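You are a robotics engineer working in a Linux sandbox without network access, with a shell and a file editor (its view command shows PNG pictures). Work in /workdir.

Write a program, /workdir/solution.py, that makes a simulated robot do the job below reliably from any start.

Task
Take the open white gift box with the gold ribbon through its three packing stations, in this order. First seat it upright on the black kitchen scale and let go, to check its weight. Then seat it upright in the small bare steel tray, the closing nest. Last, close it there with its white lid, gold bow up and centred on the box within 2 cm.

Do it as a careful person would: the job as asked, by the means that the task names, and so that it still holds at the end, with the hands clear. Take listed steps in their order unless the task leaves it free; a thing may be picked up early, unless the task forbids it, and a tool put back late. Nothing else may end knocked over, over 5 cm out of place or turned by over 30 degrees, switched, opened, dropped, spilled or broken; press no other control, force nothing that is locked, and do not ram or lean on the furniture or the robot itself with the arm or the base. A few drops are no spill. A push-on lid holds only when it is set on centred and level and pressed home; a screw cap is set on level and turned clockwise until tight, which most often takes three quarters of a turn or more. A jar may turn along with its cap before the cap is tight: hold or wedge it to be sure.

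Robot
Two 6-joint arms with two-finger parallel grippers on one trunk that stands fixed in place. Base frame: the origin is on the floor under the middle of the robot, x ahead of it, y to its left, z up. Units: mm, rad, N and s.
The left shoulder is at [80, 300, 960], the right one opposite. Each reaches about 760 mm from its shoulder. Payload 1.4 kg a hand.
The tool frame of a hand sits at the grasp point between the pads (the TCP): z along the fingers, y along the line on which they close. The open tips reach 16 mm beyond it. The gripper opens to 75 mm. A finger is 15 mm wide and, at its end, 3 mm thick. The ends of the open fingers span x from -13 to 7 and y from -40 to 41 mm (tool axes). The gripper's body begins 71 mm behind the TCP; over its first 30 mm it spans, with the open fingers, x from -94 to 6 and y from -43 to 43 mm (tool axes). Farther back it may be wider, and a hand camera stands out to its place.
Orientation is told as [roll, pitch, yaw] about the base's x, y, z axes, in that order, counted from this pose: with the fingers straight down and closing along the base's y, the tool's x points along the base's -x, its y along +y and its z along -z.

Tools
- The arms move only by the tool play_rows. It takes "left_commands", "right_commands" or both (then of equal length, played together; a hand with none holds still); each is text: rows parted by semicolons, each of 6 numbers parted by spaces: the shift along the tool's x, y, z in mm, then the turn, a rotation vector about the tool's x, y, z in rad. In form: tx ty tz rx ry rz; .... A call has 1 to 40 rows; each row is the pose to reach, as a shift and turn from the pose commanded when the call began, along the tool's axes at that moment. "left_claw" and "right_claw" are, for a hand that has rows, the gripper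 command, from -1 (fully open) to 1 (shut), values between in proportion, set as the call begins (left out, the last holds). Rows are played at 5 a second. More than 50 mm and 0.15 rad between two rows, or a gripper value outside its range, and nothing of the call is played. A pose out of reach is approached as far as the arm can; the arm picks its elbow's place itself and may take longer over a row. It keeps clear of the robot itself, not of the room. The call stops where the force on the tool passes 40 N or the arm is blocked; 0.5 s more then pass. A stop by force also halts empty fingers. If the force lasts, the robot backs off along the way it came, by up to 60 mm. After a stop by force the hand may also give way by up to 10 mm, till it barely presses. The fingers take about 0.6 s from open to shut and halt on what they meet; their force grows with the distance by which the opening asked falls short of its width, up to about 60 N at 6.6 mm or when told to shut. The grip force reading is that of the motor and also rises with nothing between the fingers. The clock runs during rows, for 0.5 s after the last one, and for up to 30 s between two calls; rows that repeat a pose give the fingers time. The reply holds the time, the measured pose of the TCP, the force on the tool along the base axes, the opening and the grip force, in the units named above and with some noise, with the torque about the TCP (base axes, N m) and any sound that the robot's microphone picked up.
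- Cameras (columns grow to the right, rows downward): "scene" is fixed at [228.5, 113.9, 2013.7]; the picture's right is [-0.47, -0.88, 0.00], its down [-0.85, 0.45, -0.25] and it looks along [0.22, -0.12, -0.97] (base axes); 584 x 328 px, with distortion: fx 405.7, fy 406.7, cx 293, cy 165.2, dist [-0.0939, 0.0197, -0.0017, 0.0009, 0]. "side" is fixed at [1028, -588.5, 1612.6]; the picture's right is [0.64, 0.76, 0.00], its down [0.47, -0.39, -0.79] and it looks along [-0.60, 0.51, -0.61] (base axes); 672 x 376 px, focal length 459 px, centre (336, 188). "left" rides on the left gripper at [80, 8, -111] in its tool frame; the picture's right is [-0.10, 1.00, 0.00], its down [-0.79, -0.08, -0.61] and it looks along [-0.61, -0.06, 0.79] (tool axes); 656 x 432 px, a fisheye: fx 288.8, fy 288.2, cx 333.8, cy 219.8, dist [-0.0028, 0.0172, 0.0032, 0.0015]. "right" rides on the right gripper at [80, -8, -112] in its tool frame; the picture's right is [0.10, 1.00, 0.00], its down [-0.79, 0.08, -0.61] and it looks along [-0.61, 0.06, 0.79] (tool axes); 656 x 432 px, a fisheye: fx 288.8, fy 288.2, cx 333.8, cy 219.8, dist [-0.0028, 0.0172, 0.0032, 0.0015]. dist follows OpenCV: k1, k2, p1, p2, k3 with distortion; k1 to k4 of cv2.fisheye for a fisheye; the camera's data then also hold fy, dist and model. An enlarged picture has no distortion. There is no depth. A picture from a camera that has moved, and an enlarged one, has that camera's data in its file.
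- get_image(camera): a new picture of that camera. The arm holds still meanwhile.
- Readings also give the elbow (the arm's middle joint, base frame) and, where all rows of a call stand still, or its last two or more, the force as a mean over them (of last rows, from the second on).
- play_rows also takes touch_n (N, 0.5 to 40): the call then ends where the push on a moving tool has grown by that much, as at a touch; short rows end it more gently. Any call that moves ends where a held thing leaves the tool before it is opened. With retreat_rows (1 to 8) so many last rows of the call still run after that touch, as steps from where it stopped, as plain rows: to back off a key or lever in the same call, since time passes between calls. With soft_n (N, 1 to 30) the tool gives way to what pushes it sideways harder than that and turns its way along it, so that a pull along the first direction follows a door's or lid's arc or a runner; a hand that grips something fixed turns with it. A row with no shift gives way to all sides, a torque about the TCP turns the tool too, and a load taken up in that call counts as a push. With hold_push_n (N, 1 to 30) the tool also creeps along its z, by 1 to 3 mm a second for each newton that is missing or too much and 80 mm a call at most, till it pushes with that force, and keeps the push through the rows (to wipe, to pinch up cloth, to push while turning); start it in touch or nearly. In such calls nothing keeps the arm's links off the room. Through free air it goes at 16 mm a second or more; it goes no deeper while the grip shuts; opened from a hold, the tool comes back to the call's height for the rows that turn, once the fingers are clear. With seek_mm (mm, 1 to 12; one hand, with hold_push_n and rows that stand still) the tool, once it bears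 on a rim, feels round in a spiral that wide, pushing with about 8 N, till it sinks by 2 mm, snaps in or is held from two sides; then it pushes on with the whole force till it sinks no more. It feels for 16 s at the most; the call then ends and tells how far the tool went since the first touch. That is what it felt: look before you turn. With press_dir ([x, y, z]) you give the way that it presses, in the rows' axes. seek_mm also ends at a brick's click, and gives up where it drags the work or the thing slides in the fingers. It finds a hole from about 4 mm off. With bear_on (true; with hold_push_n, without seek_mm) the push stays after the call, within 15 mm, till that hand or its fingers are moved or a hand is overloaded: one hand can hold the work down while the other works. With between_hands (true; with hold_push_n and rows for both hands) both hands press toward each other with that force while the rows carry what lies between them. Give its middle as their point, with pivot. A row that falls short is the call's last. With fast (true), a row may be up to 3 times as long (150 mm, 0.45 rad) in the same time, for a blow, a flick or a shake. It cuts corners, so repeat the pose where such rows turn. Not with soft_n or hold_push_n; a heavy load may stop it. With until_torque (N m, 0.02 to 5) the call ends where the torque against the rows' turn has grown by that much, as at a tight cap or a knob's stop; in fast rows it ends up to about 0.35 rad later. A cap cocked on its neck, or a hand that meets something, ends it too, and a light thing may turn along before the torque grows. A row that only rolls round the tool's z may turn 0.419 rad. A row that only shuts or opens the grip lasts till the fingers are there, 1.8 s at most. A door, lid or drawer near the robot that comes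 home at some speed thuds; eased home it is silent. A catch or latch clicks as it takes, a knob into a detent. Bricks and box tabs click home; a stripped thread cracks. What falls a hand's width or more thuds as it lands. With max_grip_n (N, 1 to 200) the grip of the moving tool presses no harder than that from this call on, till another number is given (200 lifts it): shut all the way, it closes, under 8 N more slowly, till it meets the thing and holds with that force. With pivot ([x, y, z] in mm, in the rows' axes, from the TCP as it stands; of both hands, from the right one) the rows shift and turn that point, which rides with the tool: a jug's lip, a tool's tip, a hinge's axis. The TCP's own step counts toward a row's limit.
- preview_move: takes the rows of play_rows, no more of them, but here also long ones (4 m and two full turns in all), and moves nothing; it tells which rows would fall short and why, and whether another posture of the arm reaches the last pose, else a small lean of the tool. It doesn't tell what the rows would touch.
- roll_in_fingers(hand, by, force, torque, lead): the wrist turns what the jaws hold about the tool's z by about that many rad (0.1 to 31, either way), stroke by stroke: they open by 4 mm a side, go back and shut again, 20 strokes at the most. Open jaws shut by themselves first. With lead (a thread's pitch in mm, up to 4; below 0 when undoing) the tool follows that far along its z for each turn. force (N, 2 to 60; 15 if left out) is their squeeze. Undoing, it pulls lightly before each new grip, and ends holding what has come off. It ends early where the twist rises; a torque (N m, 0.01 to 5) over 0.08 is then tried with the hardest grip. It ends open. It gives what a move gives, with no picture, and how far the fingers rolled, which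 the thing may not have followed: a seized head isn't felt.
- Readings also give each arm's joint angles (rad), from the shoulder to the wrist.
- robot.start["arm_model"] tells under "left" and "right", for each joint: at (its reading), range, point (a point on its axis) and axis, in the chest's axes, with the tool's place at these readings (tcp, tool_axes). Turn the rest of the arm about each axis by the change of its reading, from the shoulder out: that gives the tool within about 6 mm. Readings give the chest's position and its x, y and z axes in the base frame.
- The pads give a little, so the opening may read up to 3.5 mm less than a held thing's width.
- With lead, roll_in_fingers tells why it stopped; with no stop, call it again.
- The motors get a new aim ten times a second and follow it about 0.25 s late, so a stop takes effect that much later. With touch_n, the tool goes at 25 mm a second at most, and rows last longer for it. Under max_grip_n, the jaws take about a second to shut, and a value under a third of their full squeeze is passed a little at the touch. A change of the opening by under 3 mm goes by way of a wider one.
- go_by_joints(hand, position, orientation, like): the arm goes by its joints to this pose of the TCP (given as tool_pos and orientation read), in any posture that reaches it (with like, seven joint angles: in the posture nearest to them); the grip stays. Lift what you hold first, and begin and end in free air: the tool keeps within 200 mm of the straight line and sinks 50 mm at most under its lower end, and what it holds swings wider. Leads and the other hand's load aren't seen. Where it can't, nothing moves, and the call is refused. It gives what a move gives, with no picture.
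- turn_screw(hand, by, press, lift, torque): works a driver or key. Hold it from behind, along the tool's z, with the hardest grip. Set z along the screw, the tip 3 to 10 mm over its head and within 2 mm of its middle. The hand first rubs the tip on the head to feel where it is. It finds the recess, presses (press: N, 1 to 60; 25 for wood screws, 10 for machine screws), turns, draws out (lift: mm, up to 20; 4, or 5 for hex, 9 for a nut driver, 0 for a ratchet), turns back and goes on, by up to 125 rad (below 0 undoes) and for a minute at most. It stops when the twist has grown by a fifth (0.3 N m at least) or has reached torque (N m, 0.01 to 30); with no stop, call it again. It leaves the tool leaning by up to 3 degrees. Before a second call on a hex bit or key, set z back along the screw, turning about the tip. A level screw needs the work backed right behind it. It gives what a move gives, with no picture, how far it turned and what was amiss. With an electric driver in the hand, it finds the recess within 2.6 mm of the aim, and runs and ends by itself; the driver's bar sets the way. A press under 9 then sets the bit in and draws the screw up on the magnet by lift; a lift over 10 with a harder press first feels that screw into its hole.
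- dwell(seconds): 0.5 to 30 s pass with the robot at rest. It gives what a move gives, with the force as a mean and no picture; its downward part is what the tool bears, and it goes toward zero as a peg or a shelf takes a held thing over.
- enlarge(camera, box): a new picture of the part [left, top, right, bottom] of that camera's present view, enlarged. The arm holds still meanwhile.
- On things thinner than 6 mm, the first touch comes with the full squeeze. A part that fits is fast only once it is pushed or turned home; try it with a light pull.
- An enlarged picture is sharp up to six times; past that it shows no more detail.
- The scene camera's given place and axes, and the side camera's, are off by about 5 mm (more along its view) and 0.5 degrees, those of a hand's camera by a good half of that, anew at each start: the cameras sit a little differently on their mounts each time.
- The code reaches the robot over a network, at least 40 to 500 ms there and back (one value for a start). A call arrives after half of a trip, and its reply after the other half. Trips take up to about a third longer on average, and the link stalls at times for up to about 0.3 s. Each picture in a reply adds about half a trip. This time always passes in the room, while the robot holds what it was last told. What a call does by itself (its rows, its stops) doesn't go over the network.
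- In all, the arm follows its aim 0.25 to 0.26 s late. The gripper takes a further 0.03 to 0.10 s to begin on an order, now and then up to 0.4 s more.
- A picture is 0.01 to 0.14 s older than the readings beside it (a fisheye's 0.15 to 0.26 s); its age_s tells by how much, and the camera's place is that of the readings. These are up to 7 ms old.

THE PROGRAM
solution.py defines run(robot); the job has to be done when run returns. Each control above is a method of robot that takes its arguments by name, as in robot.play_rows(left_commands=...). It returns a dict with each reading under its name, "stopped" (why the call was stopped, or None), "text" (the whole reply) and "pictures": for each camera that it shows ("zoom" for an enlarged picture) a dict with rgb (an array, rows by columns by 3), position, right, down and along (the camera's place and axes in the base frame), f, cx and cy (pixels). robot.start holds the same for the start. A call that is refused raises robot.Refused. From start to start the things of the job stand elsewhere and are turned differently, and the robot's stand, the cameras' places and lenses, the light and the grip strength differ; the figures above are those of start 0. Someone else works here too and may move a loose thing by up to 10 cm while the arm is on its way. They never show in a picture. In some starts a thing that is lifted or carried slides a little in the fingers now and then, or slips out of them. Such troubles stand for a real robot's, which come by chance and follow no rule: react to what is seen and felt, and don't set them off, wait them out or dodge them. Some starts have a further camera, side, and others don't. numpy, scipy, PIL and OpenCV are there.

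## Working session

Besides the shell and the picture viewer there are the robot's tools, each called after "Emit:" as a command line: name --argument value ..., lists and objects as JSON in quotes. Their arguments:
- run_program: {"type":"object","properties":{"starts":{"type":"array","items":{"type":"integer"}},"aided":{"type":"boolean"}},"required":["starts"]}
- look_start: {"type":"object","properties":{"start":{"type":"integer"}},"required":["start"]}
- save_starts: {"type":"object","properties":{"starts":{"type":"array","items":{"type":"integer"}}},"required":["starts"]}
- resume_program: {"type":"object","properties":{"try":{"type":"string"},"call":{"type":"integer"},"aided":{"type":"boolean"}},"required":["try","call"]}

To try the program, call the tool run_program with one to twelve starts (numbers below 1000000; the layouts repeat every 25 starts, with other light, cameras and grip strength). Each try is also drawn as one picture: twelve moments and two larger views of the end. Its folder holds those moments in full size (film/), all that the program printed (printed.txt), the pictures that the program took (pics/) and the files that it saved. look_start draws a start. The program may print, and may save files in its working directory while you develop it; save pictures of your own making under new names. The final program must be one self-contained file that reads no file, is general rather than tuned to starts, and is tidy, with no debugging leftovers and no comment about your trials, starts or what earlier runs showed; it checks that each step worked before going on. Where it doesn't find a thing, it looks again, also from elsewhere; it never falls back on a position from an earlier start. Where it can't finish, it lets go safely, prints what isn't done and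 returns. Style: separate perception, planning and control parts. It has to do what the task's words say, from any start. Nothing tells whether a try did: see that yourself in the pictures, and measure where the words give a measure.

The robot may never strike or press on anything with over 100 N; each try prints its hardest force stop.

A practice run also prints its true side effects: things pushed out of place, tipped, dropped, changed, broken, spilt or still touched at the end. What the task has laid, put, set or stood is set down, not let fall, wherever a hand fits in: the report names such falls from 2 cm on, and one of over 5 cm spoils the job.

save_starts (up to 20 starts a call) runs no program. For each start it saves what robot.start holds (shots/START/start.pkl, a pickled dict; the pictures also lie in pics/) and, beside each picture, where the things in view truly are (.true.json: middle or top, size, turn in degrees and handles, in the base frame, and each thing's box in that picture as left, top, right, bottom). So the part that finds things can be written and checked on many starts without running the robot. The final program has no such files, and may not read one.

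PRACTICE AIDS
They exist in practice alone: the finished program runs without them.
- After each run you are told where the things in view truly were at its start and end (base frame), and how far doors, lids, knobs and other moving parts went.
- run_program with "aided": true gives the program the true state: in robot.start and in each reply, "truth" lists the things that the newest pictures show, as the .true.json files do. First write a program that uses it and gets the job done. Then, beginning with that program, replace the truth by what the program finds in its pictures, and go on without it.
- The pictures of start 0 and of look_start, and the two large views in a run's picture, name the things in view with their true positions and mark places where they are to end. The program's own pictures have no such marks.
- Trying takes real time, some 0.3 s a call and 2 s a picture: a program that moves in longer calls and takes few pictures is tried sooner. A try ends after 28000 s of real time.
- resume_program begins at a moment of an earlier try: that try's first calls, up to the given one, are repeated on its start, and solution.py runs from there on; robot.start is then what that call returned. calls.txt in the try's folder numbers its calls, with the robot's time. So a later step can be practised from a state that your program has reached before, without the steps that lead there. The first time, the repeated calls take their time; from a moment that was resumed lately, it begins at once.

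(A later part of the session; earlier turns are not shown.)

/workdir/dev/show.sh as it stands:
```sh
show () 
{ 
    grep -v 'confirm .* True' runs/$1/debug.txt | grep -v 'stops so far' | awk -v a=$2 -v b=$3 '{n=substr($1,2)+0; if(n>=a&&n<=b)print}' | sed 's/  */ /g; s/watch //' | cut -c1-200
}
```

```bash
cd /workdir; cat src/c_find.py src/d_solids.py src/f_plan.py
```

```text
# ================================================================ perception: finding things

# half and height give the top outline; period is the turn after which the outline repeats.
Kind = namedtuple('Kind', 'edges half height period')
KINDS = {
    'box': Kind(box_edges, (BOX_HALF - 1, BOX_HALF - 1), BOX_HEIGHT, 90 * DEG),
    'lid': Kind(lid_edges, (LID_HALF, LID_HALF), LID_SKIRT, 90 * DEG),
    'tray': Kind(tray_edges, (TRAY_HALF[0] - 2, TRAY_HALF[1] - 2), TRAY_RIM, 180 * DEG),
    'scale': Kind(scale_edges, SCALE_HALF, SCALE_TOP, 180 * DEG),
}
MAP_STEP = 3.0


def plan_view(view, z):
    """The picture redrawn on the level plane z over the bench: colours and the cells' places."""
    (x0, x1), (y0, y1) = BENCH_AREA
    x, y = np.meshgrid(np.arange(x0 - 60, x1 + 60, MAP_STEP), np.arange(y0 - 60, y1 + 60, MAP_STEP))
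    places = np.dstack([x, y, np.full_like(x, z)])
    pixels = view.project(places)
    return view.sample(pixels), places, view.shows(pixels)


def surface_looks(rgb, shown):
    """Maps of how well each cell suits the top of each kind, judged against the bench's wood."""
    wood = np.median(rgb[shown & (warmth(rgb) > 0.45)], axis=0)
    neutral = ramp(warmth(rgb) / warmth(wood), 0.65, 0.4) * shown
    level = rgb[..., 0] / wood[0]
    gold = goldness(rgb) * shown
    return {'box': neutral * ramp(level, 0.3, 0.45) * ramp(level, 1.3, 1.1) - 5 * gold,
            'lid': neutral * ramp(level, 0.6, 0.85) + gold,
            'tray': neutral * ramp(level, 0.45, 0.7) - 5 * gold,
            'scale': neutral * (0.3 + 0.7 * ramp(level, 0.75, 0.5)),
            'gold': gold}


def gather(image, mask):
    """The image's mean under the mask, with the mask centred on each cell in turn."""
    return cv2.filter2D(image.astype(np.float32), -1, (mask / mask.sum()).astype(np.float32))


def candidates(view, name, floor_z=BENCH_Z, count=3):
    """The likeliest upright poses of a thing in an overview, with scores from 0 to 1."""
    kind = KINDS[name]
    rgb, places, shown = plan_view(view, floor_z + kind.height)
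    looks = surface_looks(rgb, shown)
    slope_y, slope_x = np.gradient(rgb[..., 0 if name == 'scale' else 2])
    dx, dy = np.meshgrid(*[np.arange(-47, 48) * MAP_STEP] * 2)
    best, best_yaw = np.zeros(shown.shape), np.zeros(shown.shape)
    for yaw in np.arange(0, kind.period, 4 * DEG):
        axes = turn(UP * yaw)[:2, :2].T
        local = [ax * dx + ay * dy for ax, ay in axes]
        sides = []
        for k, (ax, ay) in enumerate(axes):
            edge = ramp(np.abs(ax * slope_x + ay * slope_y) - np.abs(ay * slope_x - ax * slope_y), 2, 9)
            span = np.abs(local[1 - k]) < kind.half[1 - k] - 8
            sides += [gather(edge, span & (np.abs(local[k] - sign * kind.half[k]) < 3))
                      for sign in (-1, 1)]
        top = (np.abs(local[0]) < kind.half[0] - 6) & (np.abs(local[1]) < kind.half[1] - 6)
        score = (0.7 * np.mean(sides, axis=0) + 0.3 * np.min(sides, axis=0)) \
            * np.clip(gather(looks[name], top), 0, 1)
        best_yaw[score > best] = yaw
        best = np.maximum(best, score)
    if name == 'lid':
        best *= 0.2 + 0.8 * ramp(gather(looks['gold'], np.hypot(dx, dy) < 30), 0.0, 0.15)
    for axis, (low, high) in enumerate(BENCH_AREA):
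        best *= (places[..., axis] > low) & (places[..., axis] < high)
    found = []
    for _ in range(count):
        cell = np.unravel_index(best.argmax(), best.shape)
        found.append((best[cell], upright(*places[cell][:2], floor_z, best_yaw[cell])))
        best *= np.linalg.norm(places - places[cell], axis=2) > 40
    return found


def patch(view, frame, centre, half):
    """Colours on a small level rectangle of a thing."""
    x, y = np.meshgrid(np.linspace(-1, 1, 9) * half[0], np.linspace(-1, 1, 9) * half[1])
    return view.sample(view.project(carry_points(frame, np.dstack([x, y, 0 * x]) + centre)))


def settle_symmetry(view, name, frame):
    """Turn a pose so that the lid's ribbon runs along y, and the scale's display lies at -x."""
    def ribbon(option):
        return sum(goldness(patch(view, option, (0, y, LID_SKIRT), (5, 6))).mean() for y in (-60, 60))

    def display(option):
        return patch(view, option, (-82, 0, SCALE_TOP), (9, 25))[..., 1].mean() \
            - patch(view, option, (-55, 0, SCALE_TOP), (9, 25))[..., 1].mean()

    mark = {'lid': ribbon, 'scale': display}.get(name)
    if mark is None:
        return frame
    return max(frame, frame @ upright(0, 0, 0, KINDS[name].period), key=mark)


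def has_its_look(view, name, frame):
    """Whether the middle of the thing is gold for the lid, and neither gold nor wood otherwise."""
    colours = patch(view, frame, UP * KINDS[name].height, (80, 55) if name == 'tray' else (25, 25))
    if name == 'lid':
        return goldness(colours).mean() > 0.15
    return np.median(warmth(colours)) < 0.5


# ================================================================ geometry: solids

# A cuboid between the corners low and high of its frame.
Solid = namedtuple('Solid', 'frame low high')
THING_SOLIDS = {
    'box': [((-BOX_HALF, -BOX_HALF, 0), (BOX_HALF, BOX_HALF, BOX_HEIGHT))],
    'lid': [((-LID_HALF, -LID_HALF, 0), (LID_HALF, LID_HALF, LID_SKIRT)),
            ((-47, -14, LID_SKIRT), (47, 14, BOW_TOP))],
    'tray': [((-TRAY_HALF[0], y - 1, 0), (TRAY_HALF[0], y + 1, TRAY_RIM)) for y in (-69, 69)]
            + [((x - 1, -TRAY_HALF[1], 0), (x + 1, TRAY_HALF[1], TRAY_RIM)) for x in (-99, 99)],
    'scale': [((-SCALE_HALF[0], -SCALE_HALF[1], 0), (*SCALE_HALF, SCALE_TOP))],
}
BENCH_SOLID = Solid(pose(), np.array([BENCH_AREA[0][0], -1500, 0]), np.array([1500, 1500, BENCH_Z]))


def thing_solids(name, frame):
    return [Solid(frame, np.array(low), np.array(high)) for low, high in THING_SOLIDS[name]]


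def finger_solids(tool, opening):
    solids = []
    for back, thickness, low_z, high_z in ((-15, 7, -12, 16), (-45, 15, -42, -12), (-94, 28, -78, -42)):
        for side in (-1, 1):
            near, far = sorted((side * opening / 2, side * (opening / 2 + thickness)))
            solids.append(Solid(tool, np.array([back, near, low_z]), np.array([7, far, high_z])))
    return solids


def hand_solids(tool):
    """The gripper's body, its motor, and the hand camera with its stalk."""
    return [Solid(tool, np.array(low), np.array(high)) for low, high in (
        ((-94, -50, -101), (6, 50, -71)), ((-76, -33, -175), (-11, 33, -101)),
        ((62, -26, -142), (104, 26, -108)), ((-11, -14, -150), (62, 14, -120)))]


def link_solid(start, end, radius):
    along = unit(end - start)
    across = unit(np.cross(along, (0.1, 1.0, 0.0)))
    frame = pose(np.column_stack([along, across, np.cross(along, across)]), start)
    length = np.linalg.norm(end - start)
    return Solid(frame, np.full(3, -radius), np.array([length + radius, radius, radius]))


def clearance(solids, others):
    """Roughly the smallest gap between two sets of solids."""
    grid = np.stack(np.meshgrid(*[np.linspace(0, 1, 4)] * 3), axis=-1).reshape(-1, 3)
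    points = np.vstack([carry_points(s.frame, s.low + grid * (s.high - s.low)) for s in solids])
    gap = np.inf
    for other in others:
        local = carry_points(inverse(other.frame), points)
        gap = min(gap, np.linalg.norm(local - np.clip(local, other.low, other.high), axis=1).min())
    return gap


def behind(solids, eye, points, margin):
    """Which of the points the solids hide from eye."""
    if not solids:
        return np.zeros(len(points), bool)
    frames, lows, highs = (np.array(column) for column in zip(*solids))
    origins = (eye - frames[:, None, :3, 3]) @ frames[:, :3, :3]
    rays = (points - eye) @ frames[:, :3, :3] + 1e-9
    crossings = (np.stack([lows - margin, highs + margin])[:, :, None] - origins) / rays
    enter, leave = crossings.min(axis=0).max(axis=2), crossings.max(axis=0).min(axis=2)
    return np.any((enter < leave) & (enter > 0) & (enter < 1), axis=0)

# ================================================================ planning

FINGERS_DOWN = np.diag([-1.0, 1.0, -1.0])
JOINTS = [0, 1, 3, 4, 5, 6]
STRETCHED_ELBOW = 0.3
BOX_GRIP_DEPTH = 30.0
BOW_SKEWS = (0, 12, -12, 22, -22, 32, -32, 42, -42)
HOOK_LEAN, HOOK_SLOPE, HOOK_PUSH = 4 * DEG, 0.5, 2.0


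def tool_pose(position, heading, tilt):
    """Fingers tilted forward from straight down, toward heading, closing level."""
    return pose(turn(UP * heading) @ turn((0, -tilt, 0)) @ FINGERS_DOWN, position)


def backed(tool, distance, rise=0.0):
    return shifted(tool, -tool[:3, 2] * distance + UP * rise)


def between(start, end, count):
    step = difference(end, start)
    return [nudged(start, step * share) for share in np.linspace(0, 1, count + 1)[1:]]


class Chain:
    """The kinematics of one arm, for many poses at once."""

    def __init__(self, start, side):
        model = start['arm_model'][side]
        chest = pose(np.array(start['chest axes']).T, start['chest position'])
        self.zero = np.array(model['at'])[JOINTS]
        self.limits = np.array(model['range'])[JOINTS]
        self.limits[2, 0] = STRETCHED_ELBOW
        self.points = carry_points(chest, np.array(model['point'])[JOINTS])
        self.axes = unit(np.array(model['axis'])[JOINTS] @ chest[:3, :3].T)
        axes = Rotation.from_matrix(np.array(model['tool_axes']).T).as_matrix()
        self.tool = chest @ pose(axes, model['tcp'])
        self.span = np.linalg.norm(np.diff(self.points[1:4], axis=0), axis=1).sum() - 3

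    def bearing(self, positions):
        away = np.asarray(positions) - self.points[0]
        return np.arctan2(away[..., 1], away[..., 0])

    def forward(self, angles):
        """Tool poses, and each joint's place and axis, for rows of joint angles."""
        frames, places, axes = np.tile(np.eye(4), (len(angles), 1, 1)), [], []
        for point, axis, change in zip(self.points, self.axes, (angles - self.zero).T):
            places.append(frames[:, :3, :3] @ point + frames[:, :3, 3])
            axes.append(frames[:, :3, :3] @ axis)
            joint = np.tile(np.eye(4), (len(angles), 1, 1))
            joint[:, :3, :3] = turn(change[:, None] * axis)
            joint[:, :3, 3] = point - joint[:, :3, :3] @ point
            frames = frames @ joint
        return frames @ self.tool, np.stack(places, axis=1), np.stack(axes, axis=1)

    def solve(self, goals):
        """Joint angles for tool poses, and each one's margin (below 0: out of reach).

        The margin is the least of the angles left to the joints' limits and the dm left to stretch;
        for a pose that is missed it falls further with the miss."""
        goals = np.asarray(goals)
        angles = np.tile([0, 0.3, 1.5, 0.8, np.pi / 2, 0], (len(goals), 1))
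        angles[:, 0] = self.bearing(goals[:, :3, 3]) * self.axes[0, 2]
        for _ in range(25):
            tools, places, axes = self.forward(angles)
            twist = turn_vector(goals[:, :3, :3] @ tools[:, :3, :3].transpose(0, 2, 1))
            error = np.c_[goals[:, :3, 3] - tools[:, :3, 3], 200 * twist]
            slopes = np.dstack([np.cross(axes, tools[:, None, :3, 3] - places), 200 * axes])
            steps = np.linalg.solve(slopes @ slopes.transpose(0, 2, 1) + 50 * np.eye(6),
                                    slopes @ error[..., None])[..., 0]
            angles += steps * 0.4 / np.maximum(np.abs(steps).max(axis=1, keepdims=True), 0.4)
            angles = np.clip(angles, self.limits[:, 0] - 0.15, self.limits[:, 1] + 0.15)
        margins = np.minimum(angles - self.limits[:, 0], self.limits[:, 1] - angles).min(axis=1)
        margins = np.minimum(margins, (self.span - np.linalg.norm(places[:, 3] - places[:, 1], axis=1)) / 100)
        miss = np.linalg.norm(error, axis=1)
        return angles, np.where(miss < 1, margins, np.minimum(margins, 0) - miss / 100)

    def toward(self, tool, shift):
        """The tool shifted by as much of shift as the arm can reach."""
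        options = [shifted(tool, shift * share) for share in np.linspace(0, 1, 7)]
        return options[max(np.flatnonzero(self.solve(options)[1] > 0), default=0)]

    def within_reach(self, tools):
        """The tool poses, drawn toward the shoulder where a little of that helps, and the least margin."""
        options = [[shifted(tool, -turn(UP * self.bearing(tool[:3, 3]))[:, 0] * pull) for pull in range(0, 25, 3)]
                   for tool in tools]
        margins = self.solve(np.concatenate(options))[1].reshape(len(tools), -1)
        choices = np.argmax(margins > -0.02, axis=1)
        return [row[k] for row, k in zip(options, choices)], margins[np.arange(len(tools)), choices].min()

    def link_solids(self, angles):
        places = self.forward(np.array([angles]))[1][0]
        return [link_solid(places[a], places[b], radius)
                for a, b, radius in ((1, 2, 40), (2, 3, 38), (3, 4, 38), (4, 5, 34))]

    def raised(self, tool, z):
        """The tool at least at height z, tilted forward as far as the arm needs to get there."""
        high = shifted(tool, UP * max(z - tool[2, 3], 0))
        across = turn(UP * self.bearing(tool[:3, 3]))[:, 1]
        options = [nudged(high, np.r_[0, 0, 0, -across * tilt * DEG]) for tilt in range(0, 41, 5)]
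        return options[np.argmax(np.minimum(self.solve(options)[1], 0.12))]

    def rest_pose(self):
        """Drawn in and turned outward, clear of the bench and of the view from above."""
        heading = np.sign(self.points[0, 1]) * 35 * DEG
        position = self.points[0] + 210 * turn(UP * heading)[:, 0]
        return tool_pose((*position[:2], BENCH_Z + 180), heading, 25 * DEG)

    def search_poses(self):
        """Raised poses whose camera looks over this arm's side of the bench and over its middle."""
        headings = np.sign(self.points[0, 1]) * np.array([15, -35]) * DEG
        return [tool_pose((*(self.points[0] + 290 * turn(UP * heading)[:, 0])[:2], BENCH_Z + 250),
                          heading, 35 * DEG) for heading in headings]


# A way to move a thing: the arm that does it, the tool's pose in the thing's frame, the turn that
# the closing fingers give the thing, its goal, the corner that goes down first, and the height at
# which its foot travels.
Plan = namedtuple('Plan', 'arm grasp skew goal corner lift_z margin merit')


def box_grasps():
    """Pinches on the middle of a wall, the fingers leaning along it and clear of the next wall."""
    for tilt in np.arange(35, 61, 5) * DEG:
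        depth = min(BOX_GRIP_DEPTH, BOX_HALF / np.tan(tilt) - 7 / np.sin(tilt) - 10)
        for out in SIDES:
            spot = out * (BOX_HALF - BOX_WALL / 2) + UP * (BOX_HEIGHT - depth)
            for heading in np.arctan2(out[1], out[0]) + np.array([-90, 90]) * DEG:
                yield tool_pose(spot, heading, tilt)


def bow_grasps():
    """Pinches across the bow's knot, with the fingertips just clear of the lid."""
    for tilt in np.arange(25, 56, 5) * DEG:
        tips_below = 16 * np.cos(tilt) + 7 * np.sin(tilt)
        for heading in (BOW_TURN, BOW_TURN + np.pi):
            spot = UP * (LID_SKIRT + 2 + tips_below) - turn(UP * heading)[:, 0] * 5
            yield tool_pose(spot, heading, tilt)


def turned(degrees):
    return upright(0, 0, 0, degrees * DEG)


def quarter_turns(frame):
    return [frame @ turned(90 * k) for k in range(4)]


def lifted(frame, z):
    return upright(*frame[:2, 3], z, yaw_of(frame))


def travel_height(name, start, goal, lowest, obstacles):
    """The least height for the thing's foot, from lowest up, that clears the things on its way."""
    for z in lowest + np.arange(0, 150, 15):
        way = between(lifted(start, z), lifted(goal, z), 6)
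        if clearance([s for frame in way for s in thing_solids(name, frame)], obstacles) > 20:
            break
    return z


def leading_corner(name, seat, shoulder):
    """The lid goes down with the corner nearest to the shoulder first; the box goes down level."""
    return np.sign(carry_points(inverse(seat), shoulder)) * (1, 1, 0) * (name == 'lid')


def over_seat(seat, corner, height):
    """A thing's pose on its way down, at a height above its seat.

    The leading corner dips outside the box's rim and drifts inward, so that the two sides of the
    skirt next to it catch the box and centre it. Once all four sides overlap, the lid levels out."""
    caught = LID_OVERLAP - 2
    share = ramp(height, 6, caught)
    drift = HOOK_SLOPE * (max(height, caught) - LID_OVERLAP) - HOOK_PUSH
    return seat @ pose(turn(np.cross(UP, corner) * HOOK_LEAN * share), corner * drift * share + UP * height)


def plan_transfer(arm, name, place, skew, goals, lift_z, obstacles):
    """The arm's best plan to reach a thing at its place and take it to one of the goals, or None."""
    def faces_away(tool):
        heading = np.arctan2(tool[1, 2], tool[0, 2])
        return abs(wrap(heading - arm.chain.bearing(tool[:3, 3]))) < 85 * DEG and abs(heading) < 105 * DEG

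    start, ways, routes = place @ skew, [], []
    for grasp in box_grasps() if name == 'box' else bow_grasps():
        for goal in goals:
            if faces_away(start @ grasp) and faces_away(goal @ grasp):
                corner = leading_corner(name, goal, arm.chain.points[0])
                passed = (start, lifted(start, lift_z), over_seat(goal, corner, lift_z - goal[2, 3]),
                          shifted(goal, UP * 20), goal)
                ways.append((grasp, skew, goal, corner, lift_z))
                routes.append([frame @ grasp for frame in passed]
                              + [backed(end @ grasp, 70) for end in (start, goal)])
    options = []
    for way, route, margin in zip(ways, routes, arm.margins(routes) if routes else []):
        tilt, swing = np.arccos(-way[0][2, 2]), np.linalg.norm(difference(way[2], start)[3:])
        merit = min(margin, 0.42) - 0.5 * abs(tilt - 43 * DEG) - 0.03 * swing
        if margin > -0.03:
            options.append((Plan(arm, *way, margin, merit), route))
    for plan, route in sorted(options, key=lambda option: -option[0].merit):
        if clearance([s for tool in route for s in hand_solids(tool)], obstacles + [BENCH_SOLID]) > 12:
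            return plan
    return None


def plan_moves(arms, name, start, seat, twists, lift_z, obstacles):
    """Plans for a transfer, best first.

    Where reach is short, the bow is gripped askew, or the thing is set down with one of the twists."""
    plans = []
    for skew, twist, arm in product(BOW_SKEWS if name == 'lid' else (0,), twists, arms):
        plan = plan_transfer(arm, name, start, turned(skew), quarter_turns(seat @ turned(twist)),
                             lift_z, obstacles)
        if plan is not None:
            plans.append((round(max(0.2 - plan.margin, 0) * 20), abs(skew + twist), -plan.merit, plan))
    return [ranked[-1] for ranked in sorted(plans, key=lambda ranked: ranked[:3])]


def plan_lookout(chain, mount, spot, busy, obstacles, scene_eye):
    """A tool pose whose camera sees the spot from the side, out of the busy arm's way."""
    ring = np.array([spot + 95 * turn(UP * a)[:, 0] + UP * z
                     for a in np.arange(12) * 30 * DEG for z in (-50, 50)])
    options = []
    for bearing in np.arange(-180, 180, 12) * DEG:
        for distance in (300, 340, 390, 440, 500, 560):
            eye = spot - turn(UP * bearing)[:, 0] * distance
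            eye[2] = BENCH_Z + 205
            for glance in (-20 * DEG, 0, 20 * DEG):
                tool = tool_pose((0, 0, 0), bearing + glance, 48 * DEG)
                tool[:3, 3] = eye - tool[:3, :3] @ mount[:3, 3]
                if tool[0, 3] < spot[0] + 20 and eye[0] > 200:
                    options.append((tool, eye, distance / 500 + abs(glance) / 4))
    best, best_cost = None, np.inf
    for (tool, eye, cost), angles, margin in zip(options, *chain.solve([o[0] for o in options])):
        cost += max(0.3 - margin, 0)
        if margin < 0.1 or cost > best_cost:
            continue
        solids = hand_solids(tool) + finger_solids(tool, 75) + chain.link_solids(angles)
        cost += behind(busy, eye, ring, 5).mean() + 2 * behind(solids, scene_eye, ring, 10).mean()
        if cost < best_cost and clearance(solids, obstacles) > 40:
            gap = clearance(solids, busy)
            cost += max(110 - gap, 0) / 200
            if gap > 55 and cost < best_cost:
                best, best_cost = tool, cost
    return best
```

```bash
cd /workdir; cat src/g_control.py
```

```text
# ================================================================ control

OPEN, SHUT = -1.0, 1.0
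MOST_ROWS, MOST_SHORTFALL, HOPELESS_MARGIN = 40, 35.0, -0.24
WIND_UP = np.array([0.016, 0.0, 0.02, 0.02, 0.035, 0.025])


class Arm:
    """One arm. Its readings are corrected by what the cameras last showed of its true pose."""

    def __init__(self, robot, side):
        self.robot, self.side = robot, side
        self.chain = Chain(robot.start, side)
        self.shift, self.twist = np.zeros(3), np.eye(3)
        self.claw = OPEN
        self.read(robot.start)
        self.command = self.reading
        self.mount = inverse(self.reading) @ camera_pose(robot.start['pictures'][side])

    def read(self, reply):
        angles = Rotation.from_euler('xyz', reply[f'{self.side}_orientation'])
        self.reading = pose(angles.as_matrix() @ FINGERS_DOWN, reply[f'{self.side}_tool_pos'])
        self.angles = np.array(reply[f'{self.side}_joint angles'])[JOINTS]
        self.opening = reply[f'{self.side}_width']
        self.solids = self.find_solids()

    def corrected(self, reading):
        return pose(reading[:3, :3] @ self.twist, reading[:3, 3] + self.shift)

    def as_read(self, tool):
        return pose(tool[:3, :3] @ self.twist.T, tool[:3, 3] - self.shift)

    @property
    def tool(self):
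        return self.corrected(self.reading)

    def learn(self, tool):
        """Take tool as the true pose that goes with the present reading."""
        self.shift = tool[:3, 3] - self.reading[:3, 3]
        self.twist = self.reading[:3, :3].T @ tool[:3, :3]
        self.solids = self.find_solids()

    def find_solids(self):
        return hand_solids(self.tool) + finger_solids(self.tool, self.opening) \
            + [s._replace(frame=shifted(s.frame, self.shift))
               for s in self.chain.link_solids(self.angles)]

    def margins(self, routes):
        """The tightest margin of reach along each of several equally long lists of tool poses."""
        commands = [self.as_read(tool) for route in routes for tool in route]
        return self.chain.solve(commands)[1].reshape(len(routes), -1).min(axis=1)

    def play(self, commands, **options):
        """Command the poses, one row each. Tells whether the arm could reach them all."""
        commands, margin = self.chain.within_reach(commands)
        if margin < HOPELESS_MARGIN:
            raise Trouble(f'the {self.side} arm would not reach its goal')
        for first in range(0, len(commands), MOST_ROWS):
            batch = commands[first:first + MOST_ROWS]
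            steps = [inverse(self.command) @ command for command in batch]
            rows = ';'.join(' '.join(f'{v:.4f}' for v in (*step[:3, 3], *turn_vector(step[:3, :3])))
                            for step in steps)
            try:
                reply = self.robot.play_rows(**{f'{self.side}_commands': rows,
                                                f'{self.side}_claw': self.claw}, **options)
            except self.robot.Refused as refusal:
                raise Trouble(f'a move of the {self.side} arm was refused: {refusal}') from None
            self.read(reply)
            short = 'out of reach' in reply['text']
            self.command = self.reading if short or reply['stopped'] else batch[-1]
            debug_play(self)
            if reply['stopped']:
                raise Trouble(f'the {self.side} arm was stopped: {reply["stopped"]}')
            if short:
                if np.linalg.norm(difference(commands[-1], self.reading)[:3]) > MOST_SHORTFALL:
                    raise Trouble(f'the {self.side} arm cannot reach its goal')
                return False
        return True

    def glide(self, commands, speed):
        """Command straight lines through the poses, at speed (mm/s) with soft starts and stops."""
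        rows, start = [], self.command
        for end in commands:
            step = difference(end, start)
            length = max(np.linalg.norm(step[:3]), 260 * np.linalg.norm(step[3:]))
            count = int(np.ceil(length * 5 / speed + 0.01))
            share = np.linspace(0, 1, count + 1)[1:]
            rows += [nudged(start, step * s) for s in share - 0.04 * np.sin(2 * np.pi * share)]
            start = end
        return self.play(rows)

    def move(self, *tools, speed=90):
        self.glide([self.as_read(tool) for tool in tools], speed)

    def follow(self, tools):
        """Pass through the tool poses, one row each, keeping whatever lag the joints have."""
        lag = difference(self.command, self.reading)
        self.play([nudged(self.as_read(tool), lag) for tool in tools])

    def rise(self, distance):
        """Go straight up until the reading has risen by the distance."""
        goal_z = self.reading[2, 3] + distance
        for _ in range(3):
            left = goal_z - self.reading[2, 3]
            if left > 4:
                self.glide([self.chain.toward(self.command, UP * (left + 6))], 60)

    def hoist(self, *tools, speed):
        """Move, aiming higher by as much as the arm hangs below its command now."""
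        sag = max(self.command[2, 3] - self.reading[2, 3], 0)
        self.glide([self.chain.toward(self.as_read(tool), UP * sag) for tool in tools], speed)

    def settle(self, tool):
        """Work against the joints' friction until the reading is close to the tool pose."""
        goal = self.as_read(tool)
        for _ in range(6):
            step = difference(goal, self.reading)
            command = nudged(self.command, step)
            close = np.abs(step[:3]).max() < 1.5 and np.linalg.norm(step[3:]) < 1 * DEG
            if close or np.linalg.norm(difference(command, goal)[:3]) > 24:
                break
            self.glide([command], 40)

    def relax(self):
        """Stop pressing: command the pose that the arm has."""
        self.glide([self.reading], 30)

    def grip(self, claw, rows, **options):
        self.claw = claw
        self.play([self.command] * rows, **options)

    def rest(self):
        """Rise clear of the things, then draw in; by the joints if the straight way fails."""
        goal = self.chain.rest_pose()
        if np.linalg.norm(difference(goal, self.reading)[:3]) < 20:
            return
        try:
            if self.reading[2, 3] < goal[2, 3] - 10:
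                self.glide([self.chain.raised(self.reading, goal[2, 3])], 120)
            self.glide([goal], 150)
        except Trouble:
            if self.reading[2, 3] < BENCH_Z + 110:
                raise
            self.swing(goal)

    def swing(self, goal):
        orientation = Rotation.from_matrix(goal[:3, :3] @ FINGERS_DOWN).as_euler('xyz')
        try:
            self.read(self.robot.go_by_joints(hand=self.side, position=goal[:3, 3].tolist(),
                                              orientation=orientation.tolist()))
        except self.robot.Refused as refusal:
            raise Trouble(f'the {self.side} arm cannot draw in: {refusal}') from None
        self.command = self.reading


class Easing:
    """Moves of an arm down a line onto much the same pose, each from the same side in every joint.

    Friction then leaves much the same lag each time, so the mean lag so far is allowed for."""

    def __init__(self, arm, line):
        self.arm, self.line, self.sides, self.lags = arm, line, None, []

    def go(self, tool):
        arm, chain = self.arm, self.arm.chain
        lag = np.mean(self.lags[-4:], axis=0) if self.lags else np.r_[-UP * 8, 0, 0, 0]
        command = nudged(arm.as_read(tool), -lag)
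        high = chain.toward(command, self.line * 26)
        low_angles, high_angles = chain.solve([command, high])[0]
        travel = high_angles - low_angles
        if self.sides is None:
            self.sides = np.where(travel > 0.002, 1, -1)
        extra = self.sides * np.maximum(WIND_UP - np.abs(travel), 0)
        plain, wound = chain.forward(np.array([high_angles, high_angles + extra]))[0]
        if arm.glide([wound @ inverse(plain) @ high, command], 45):
            self.lags.append(difference(arm.reading, arm.command))
        else:
            arm.glide([command], 45)
```

```bash
cd /workdir; cat runs/01[0-7]*/printed.txt | grep -o 'Trouble: .*' | sed 's/[0-9.]\+/N/g' | sort | uniq -c | sort -rn | head -30; grep -l 'not in the fingers' runs/*/printed.txt; grep -n 'spread\|debug' src/*.py; awk 'length>110{print FILENAME": "FNR": "length}' src/*.py
```

```text
     22 Trouble: the left hand does not see the box where it wasN
     19 Trouble: the right arm ended a move early: out of reachN
     16 Trouble: the box is not where it wasN
     15 Trouble: the left hand does not see the scale where it wasN
     10 Trouble: the tray is not to be seenN
     10 Trouble: the scale is not to be seenN
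     10 Trouble: no hand can watch the scaleN
      9 Trouble: the arms cannot take the box to the scaleN
      8 Trouble: the left hand does not see the tray where it wasN
      7 Trouble: the lid is not where it should beN
      7 Trouble: the lid does not go down onto the boxN
      7 Trouble: the box is no longer seated in the trayN
      5 Trouble: the left arm ended a move early: out of reachN
      5 Trouble: the box is not where it should beN
      4 Trouble: the right arm cannot reach its goalN
      2 Trouble: the right arm ended a move early: stopped in row N (right hand): the held thing left the tool; the commanded pose is now the measured oneN
      2 Trouble: the box does not sit right on the trayN
      2 Trouble: the box does not go down onto the trayN
      1 Trouble: with this grip the box is out of reachN
      1 Trouble: the right hand does not see the things where they wereN
      1 Trouble: the right hand does not see the lid where it wasN
      1 Trouble: the right hand does not see the box where it wasN
      1 Trouble: the right arm was stopped: stopped in row N (right hand): the held thing left the tool; the commanded pose is now the measured oneN
      1 Trouble: the lid does not sit right on the boxN
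      1 Trouble: the left arm was stopped: stopped in row N (left hand): the arm was blocked; the commanded pose is now the measured oneN
      1 Trouble: the left arm ended a move early: stopped in row N (left hand): the arm was blocked; the commanded pose is now the measured oneN
      1 Trouble: the closed box does not sit right in the trayN
      1 Trouble: the box has been movedN
      1 Trouble: the box does not go down onto the scaleN
src/b_percept.py:10:    """A camera or a thing whose pose is estimated; doubt is the spread of the guess per axis."""
src/b_percept.py:19:        self.spread = self.doubt.copy()
src/b_percept.py:294:    steps, spreads = (covariance @ pull).reshape(-1, 6), np.sqrt(np.diag(covariance)).reshape(-1, 6)
src/b_percept.py:295:    for body, step, spread in zip(bodies, steps, spreads):
src/b_percept.py:296:        body.pose, body.spread = nudged(body.pose, step), spread
src/e_world.py:170:        debug_moved(name, hits)
src/e_world.py:200:                debug_shares(shares, looseness)
src/e_world.py:261:        debug_shares(best.shares, best.tries)
src/g_control.py:72:            debug_play(self)
src/h_job.py:108:        debug('done', self)
src/h_job.py:168:        debug('watch', self)
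src/h_job.py:187:        debug('at grasp', self)
src/h_job.py:190:        debug('gripped', self)
src/h_job.py:370:                debug_say(trouble)
src/e_world.py: 137: 112
src/e_world.py: 263: 112
src/e_world.py: 296: 127
src/f_plan.py: 86: 114
src/h_job.py: 140: 112
src/h_job.py: 341: 113
```

```bash
cd /workdir; grep -l 'held thing left' runs/*/printed.txt; for r in $(grep -l 'held thing left' runs/*/printed.txt | xargs -n1 dirname | xargs -n1 basename); do echo == $r; cat runs/$r/printed.txt | cut -c1-200 | head; n=$(grep -m1 STOPPED runs/$r/debug.txt | sed 's/\[\([0-9]*\)\].*/\1/'); . dev/show.sh; show $r $((n-6)) $((n+30)) | cut -c1-170 | head -12; done
```

```text
runs/010_start5/printed.txt
runs/012_start13/printed.txt
runs/015_start23/printed.txt
== 010_start5
Trouble: the box does not go down onto the tray.
Trouble: the left hand does not see the box where it was.
Trouble: the box has been moved.
Trouble: the right arm ended a move early: stopped in row 11 (right hand): the held thing left the tool; the commanded pose is now the measured one.
Trouble: the box is not where it should be.
Trouble: the box is not where it should be.
Trouble: the box is no longer seated in the tray.
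Not done: seat the box in the tray; close the box with its lid.
[226] sight right lid True tries 1 [0.88]x0 shift [-24. 11.8 -4.7] twist [ 1.6 1.3 -0.3]
[228] sight right lid True tries 9 [0.71]x0 shift [-24.3 12.3 -5.3] twist [ 2. 1.3 -0.3]
[229] at grasp lid [ 504.6 -241.1 910. ] y173.2 l[0. 0.] off [ 90.8 207.5 -74. ] | T ([523.0, -252.0, 936.0], 173.0, 0, 910.0) | lag [-3.4 1.6 -1. ] w 75.2 g [ 5. 1. 46.]
[230] gripped lid [ 504.6 -241.1 910. ] y173.2 l[0. 0.] off [ 90.8 207.5 -74. ] | T ([523.0, -251.0, 936.0], 173.0, 0, 910.0) | lag [-1.2 1.1 0.6] w 16.8 g [ 4. 0. 45.] 4
[231] STOPPED stopped in row 11 (right hand): the held thing left the tool; the commanded pose is now the measured one
[235] TROUBLE the right arm ended a move early: stopped in row 11 (right hand): the held thing left the tool; the commanded pose is now the measured one 
[237] confirm lid False [0.2, 0.23] [ 504.6 -241.1 910. ] y173.2 l[0. 0.]
[246] sight left box True tries 1 [0.8]x0 shift [-15.3 10.8 -1.9] twist [-0.6 0.5 -3.3]
[249] sight right lid True tries 1 [0.9]x0 shift [-16.5 -9.1 -1. ] twist [-3. 4.2 6.6]
[251] sight right lid True tries 1 [0.82]x0 shift [-19. -2.6 2.8] twist [-3.3 4.7 6.4]
[253] sight right lid True tries 9 [0.69]x0 shift [-22. 7.4 0.2] twist [-3.9 4.5 6.2]
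[257] at grasp lid [ 538.9 -231.5 929.9] y171.9 l[ 8. -7.9] off [124.9 197.1 -36.2] | T ([554.0, -244.0, 951.0], 173.0, 11, 910.0) | lag [1.5 1.1 2.1] w 74.4 g [ 5. 1. 46
== 012_start13
Trouble: the box does not go down onto the scale.
Trouble: the right arm ended a move early: out of reach.
Trouble: the right arm ended a move early: out of reach.
Trouble: the right arm ended a move early: out of reach.
Trouble: the lid does not go down onto the box.
Trouble: the right arm ended a move early: stopped in row 11 (right hand): the held thing left the tool; the commanded pose is now the measured one.
Trouble: the right hand does not see the lid where it was.
Trouble: the right arm ended a move early: out of reach.
Trouble: the right arm ended a move early: out of reach.
[365] sight right lid True tries 1 [0.94]x1 shift [ -9.8 -3.1 -14.9] twist [-0.1 3.7 2.3]
[367] sight right lid True tries 1 [0.9]x1 shift [ -9.3 -3.1 -15.6] twist [0.3 4.1 2.1]
[368] at grasp lid [ 545.7 -261.1 910. ] y12.4 l[-0. -0.] off [240.7 134.4 -75. ] | T ([555.0, -262.0, 936.0], 12.0, 0, 910.0) | lag [-0.1 3.4 8.3] w 74.5 g [-5. -1. 46.]
[369] gripped lid [ 545.7 -261.1 910. ] y12.4 l[-0. -0.] off [240.7 134.4 -75. ] | T ([554.0, -258.0, 936.0], 13.0, 0, 910.0) | lag [0.4 3.5 8.3] w 17.0 g [-3. 0. 46.] 45
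[370] STOPPED stopped in row 11 (right hand): the held thing left the tool; the commanded pose is now the measured one
[374] TROUBLE the right arm ended a move early: stopped in row 11 (right hand): the held thing left the tool; the commanded pose is now the measured one 
[382] sight left box True tries 1 [0.97 1. 0.92 1. ]x1 shift [-7.8 0.5 0. ] twist [-0.6 0.4 -2.9]
[384] sight right lid True tries 9 [0.66 0.78 0.5 0.52]x1 shift [-10.4 -9.5 -25.4] twist [-2. -2.5 2.2]
[386] sight right lid False tries 9 [np.float64(0.94), np.float64(0.94), np.float64(0.93), np.float64(0.93), np.float64(0.94), np.float64(0.94), np.float64(0.94), np.floa
[388] TROUBLE the right hand does not see the lid where it was 
[396] sight left box True tries 1 [0.96 1. 0.9 1. ]x1 shift [-7.6 0.6 0.7] twist [-0.5 0.6 -2.9]
[398] sight right lid True tries 1 [0.95 0.95 0.8 0.91]x1 shift [-11.3 -3.8 -13.1] twist [-0.1 3.9 1.6]
== 015_start23
Trouble: the lid is not where it should be.
Trouble: the right arm was stopped: stopped in row 11 (right hand): the held thing left the tool; the commanded pose is now the measured one.
Trouble: the lid is not where it should be.
Trouble: the lid is not where it should be.
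Trouble: the lid is not where it should be.
Trouble: the lid is not where it should be.
Trouble: the lid does not sit right on the box.
Trouble: the box is no longer seated in the tray.
[157] moved? lid 143 0.92
[159] sight right lid True tries 9 [0.66]x0 shift [ 3.6 2.7 -17.5] twist [-1.8 3.1 1.8]
[160] moved? lid 106 0.93
[161] at grasp lid [ 492.2 -440.8 910. ] y21.6 l[-0. 0.] off [337.6 36.3] h -75.0 | T ([496.0, -437.0, 936.0], -158.0, 0, 910.0) | lag [ 0.8 -2.3 6. ] w 74.8 g [-5. -1. 4
[162] gripped lid [ 492.2 -440.8 910. ] y21.6 l[-0. 0.] off [337.6 36.3] h -75.0 | T ([495.0, -435.0, 936.0], -159.0, 0, 910.0) | lag [ 1. -2. 5.5] w 16.7 g [-5. -2. 45.]
[163] STOPPED stopped in row 11 (right hand): the held thing left the tool; the commanded pose is now the measured one
[167] TROUBLE the right arm was stopped: stopped in row 11 (right hand): the held thing left the tool; the commanded pose is now the measured one 
[175] orient left True tries 1 [0. 1. 0.9 1. ]x0 shift [-2.1 -0.8 -3.2] twist [0.2 1.4 0.1]
[177] sight right lid True tries 1 [0.88 0.28 0.19 0.79]x0 shift [ 4.2 6.1 -13.5] twist [-2.1 1.4 2.5]
[179] sight right lid True tries 1 [0.86]x0 shift [ 4.7 5.9 -14.8] twist [-1.8 2.6 2.2]
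[180] moved? lid 147 0.92
[182] sight right lid True tries 9 [0.65]x0 shift [ 6.1 3.5 -16.5] twist [-1.8 2.3 2.2]
```

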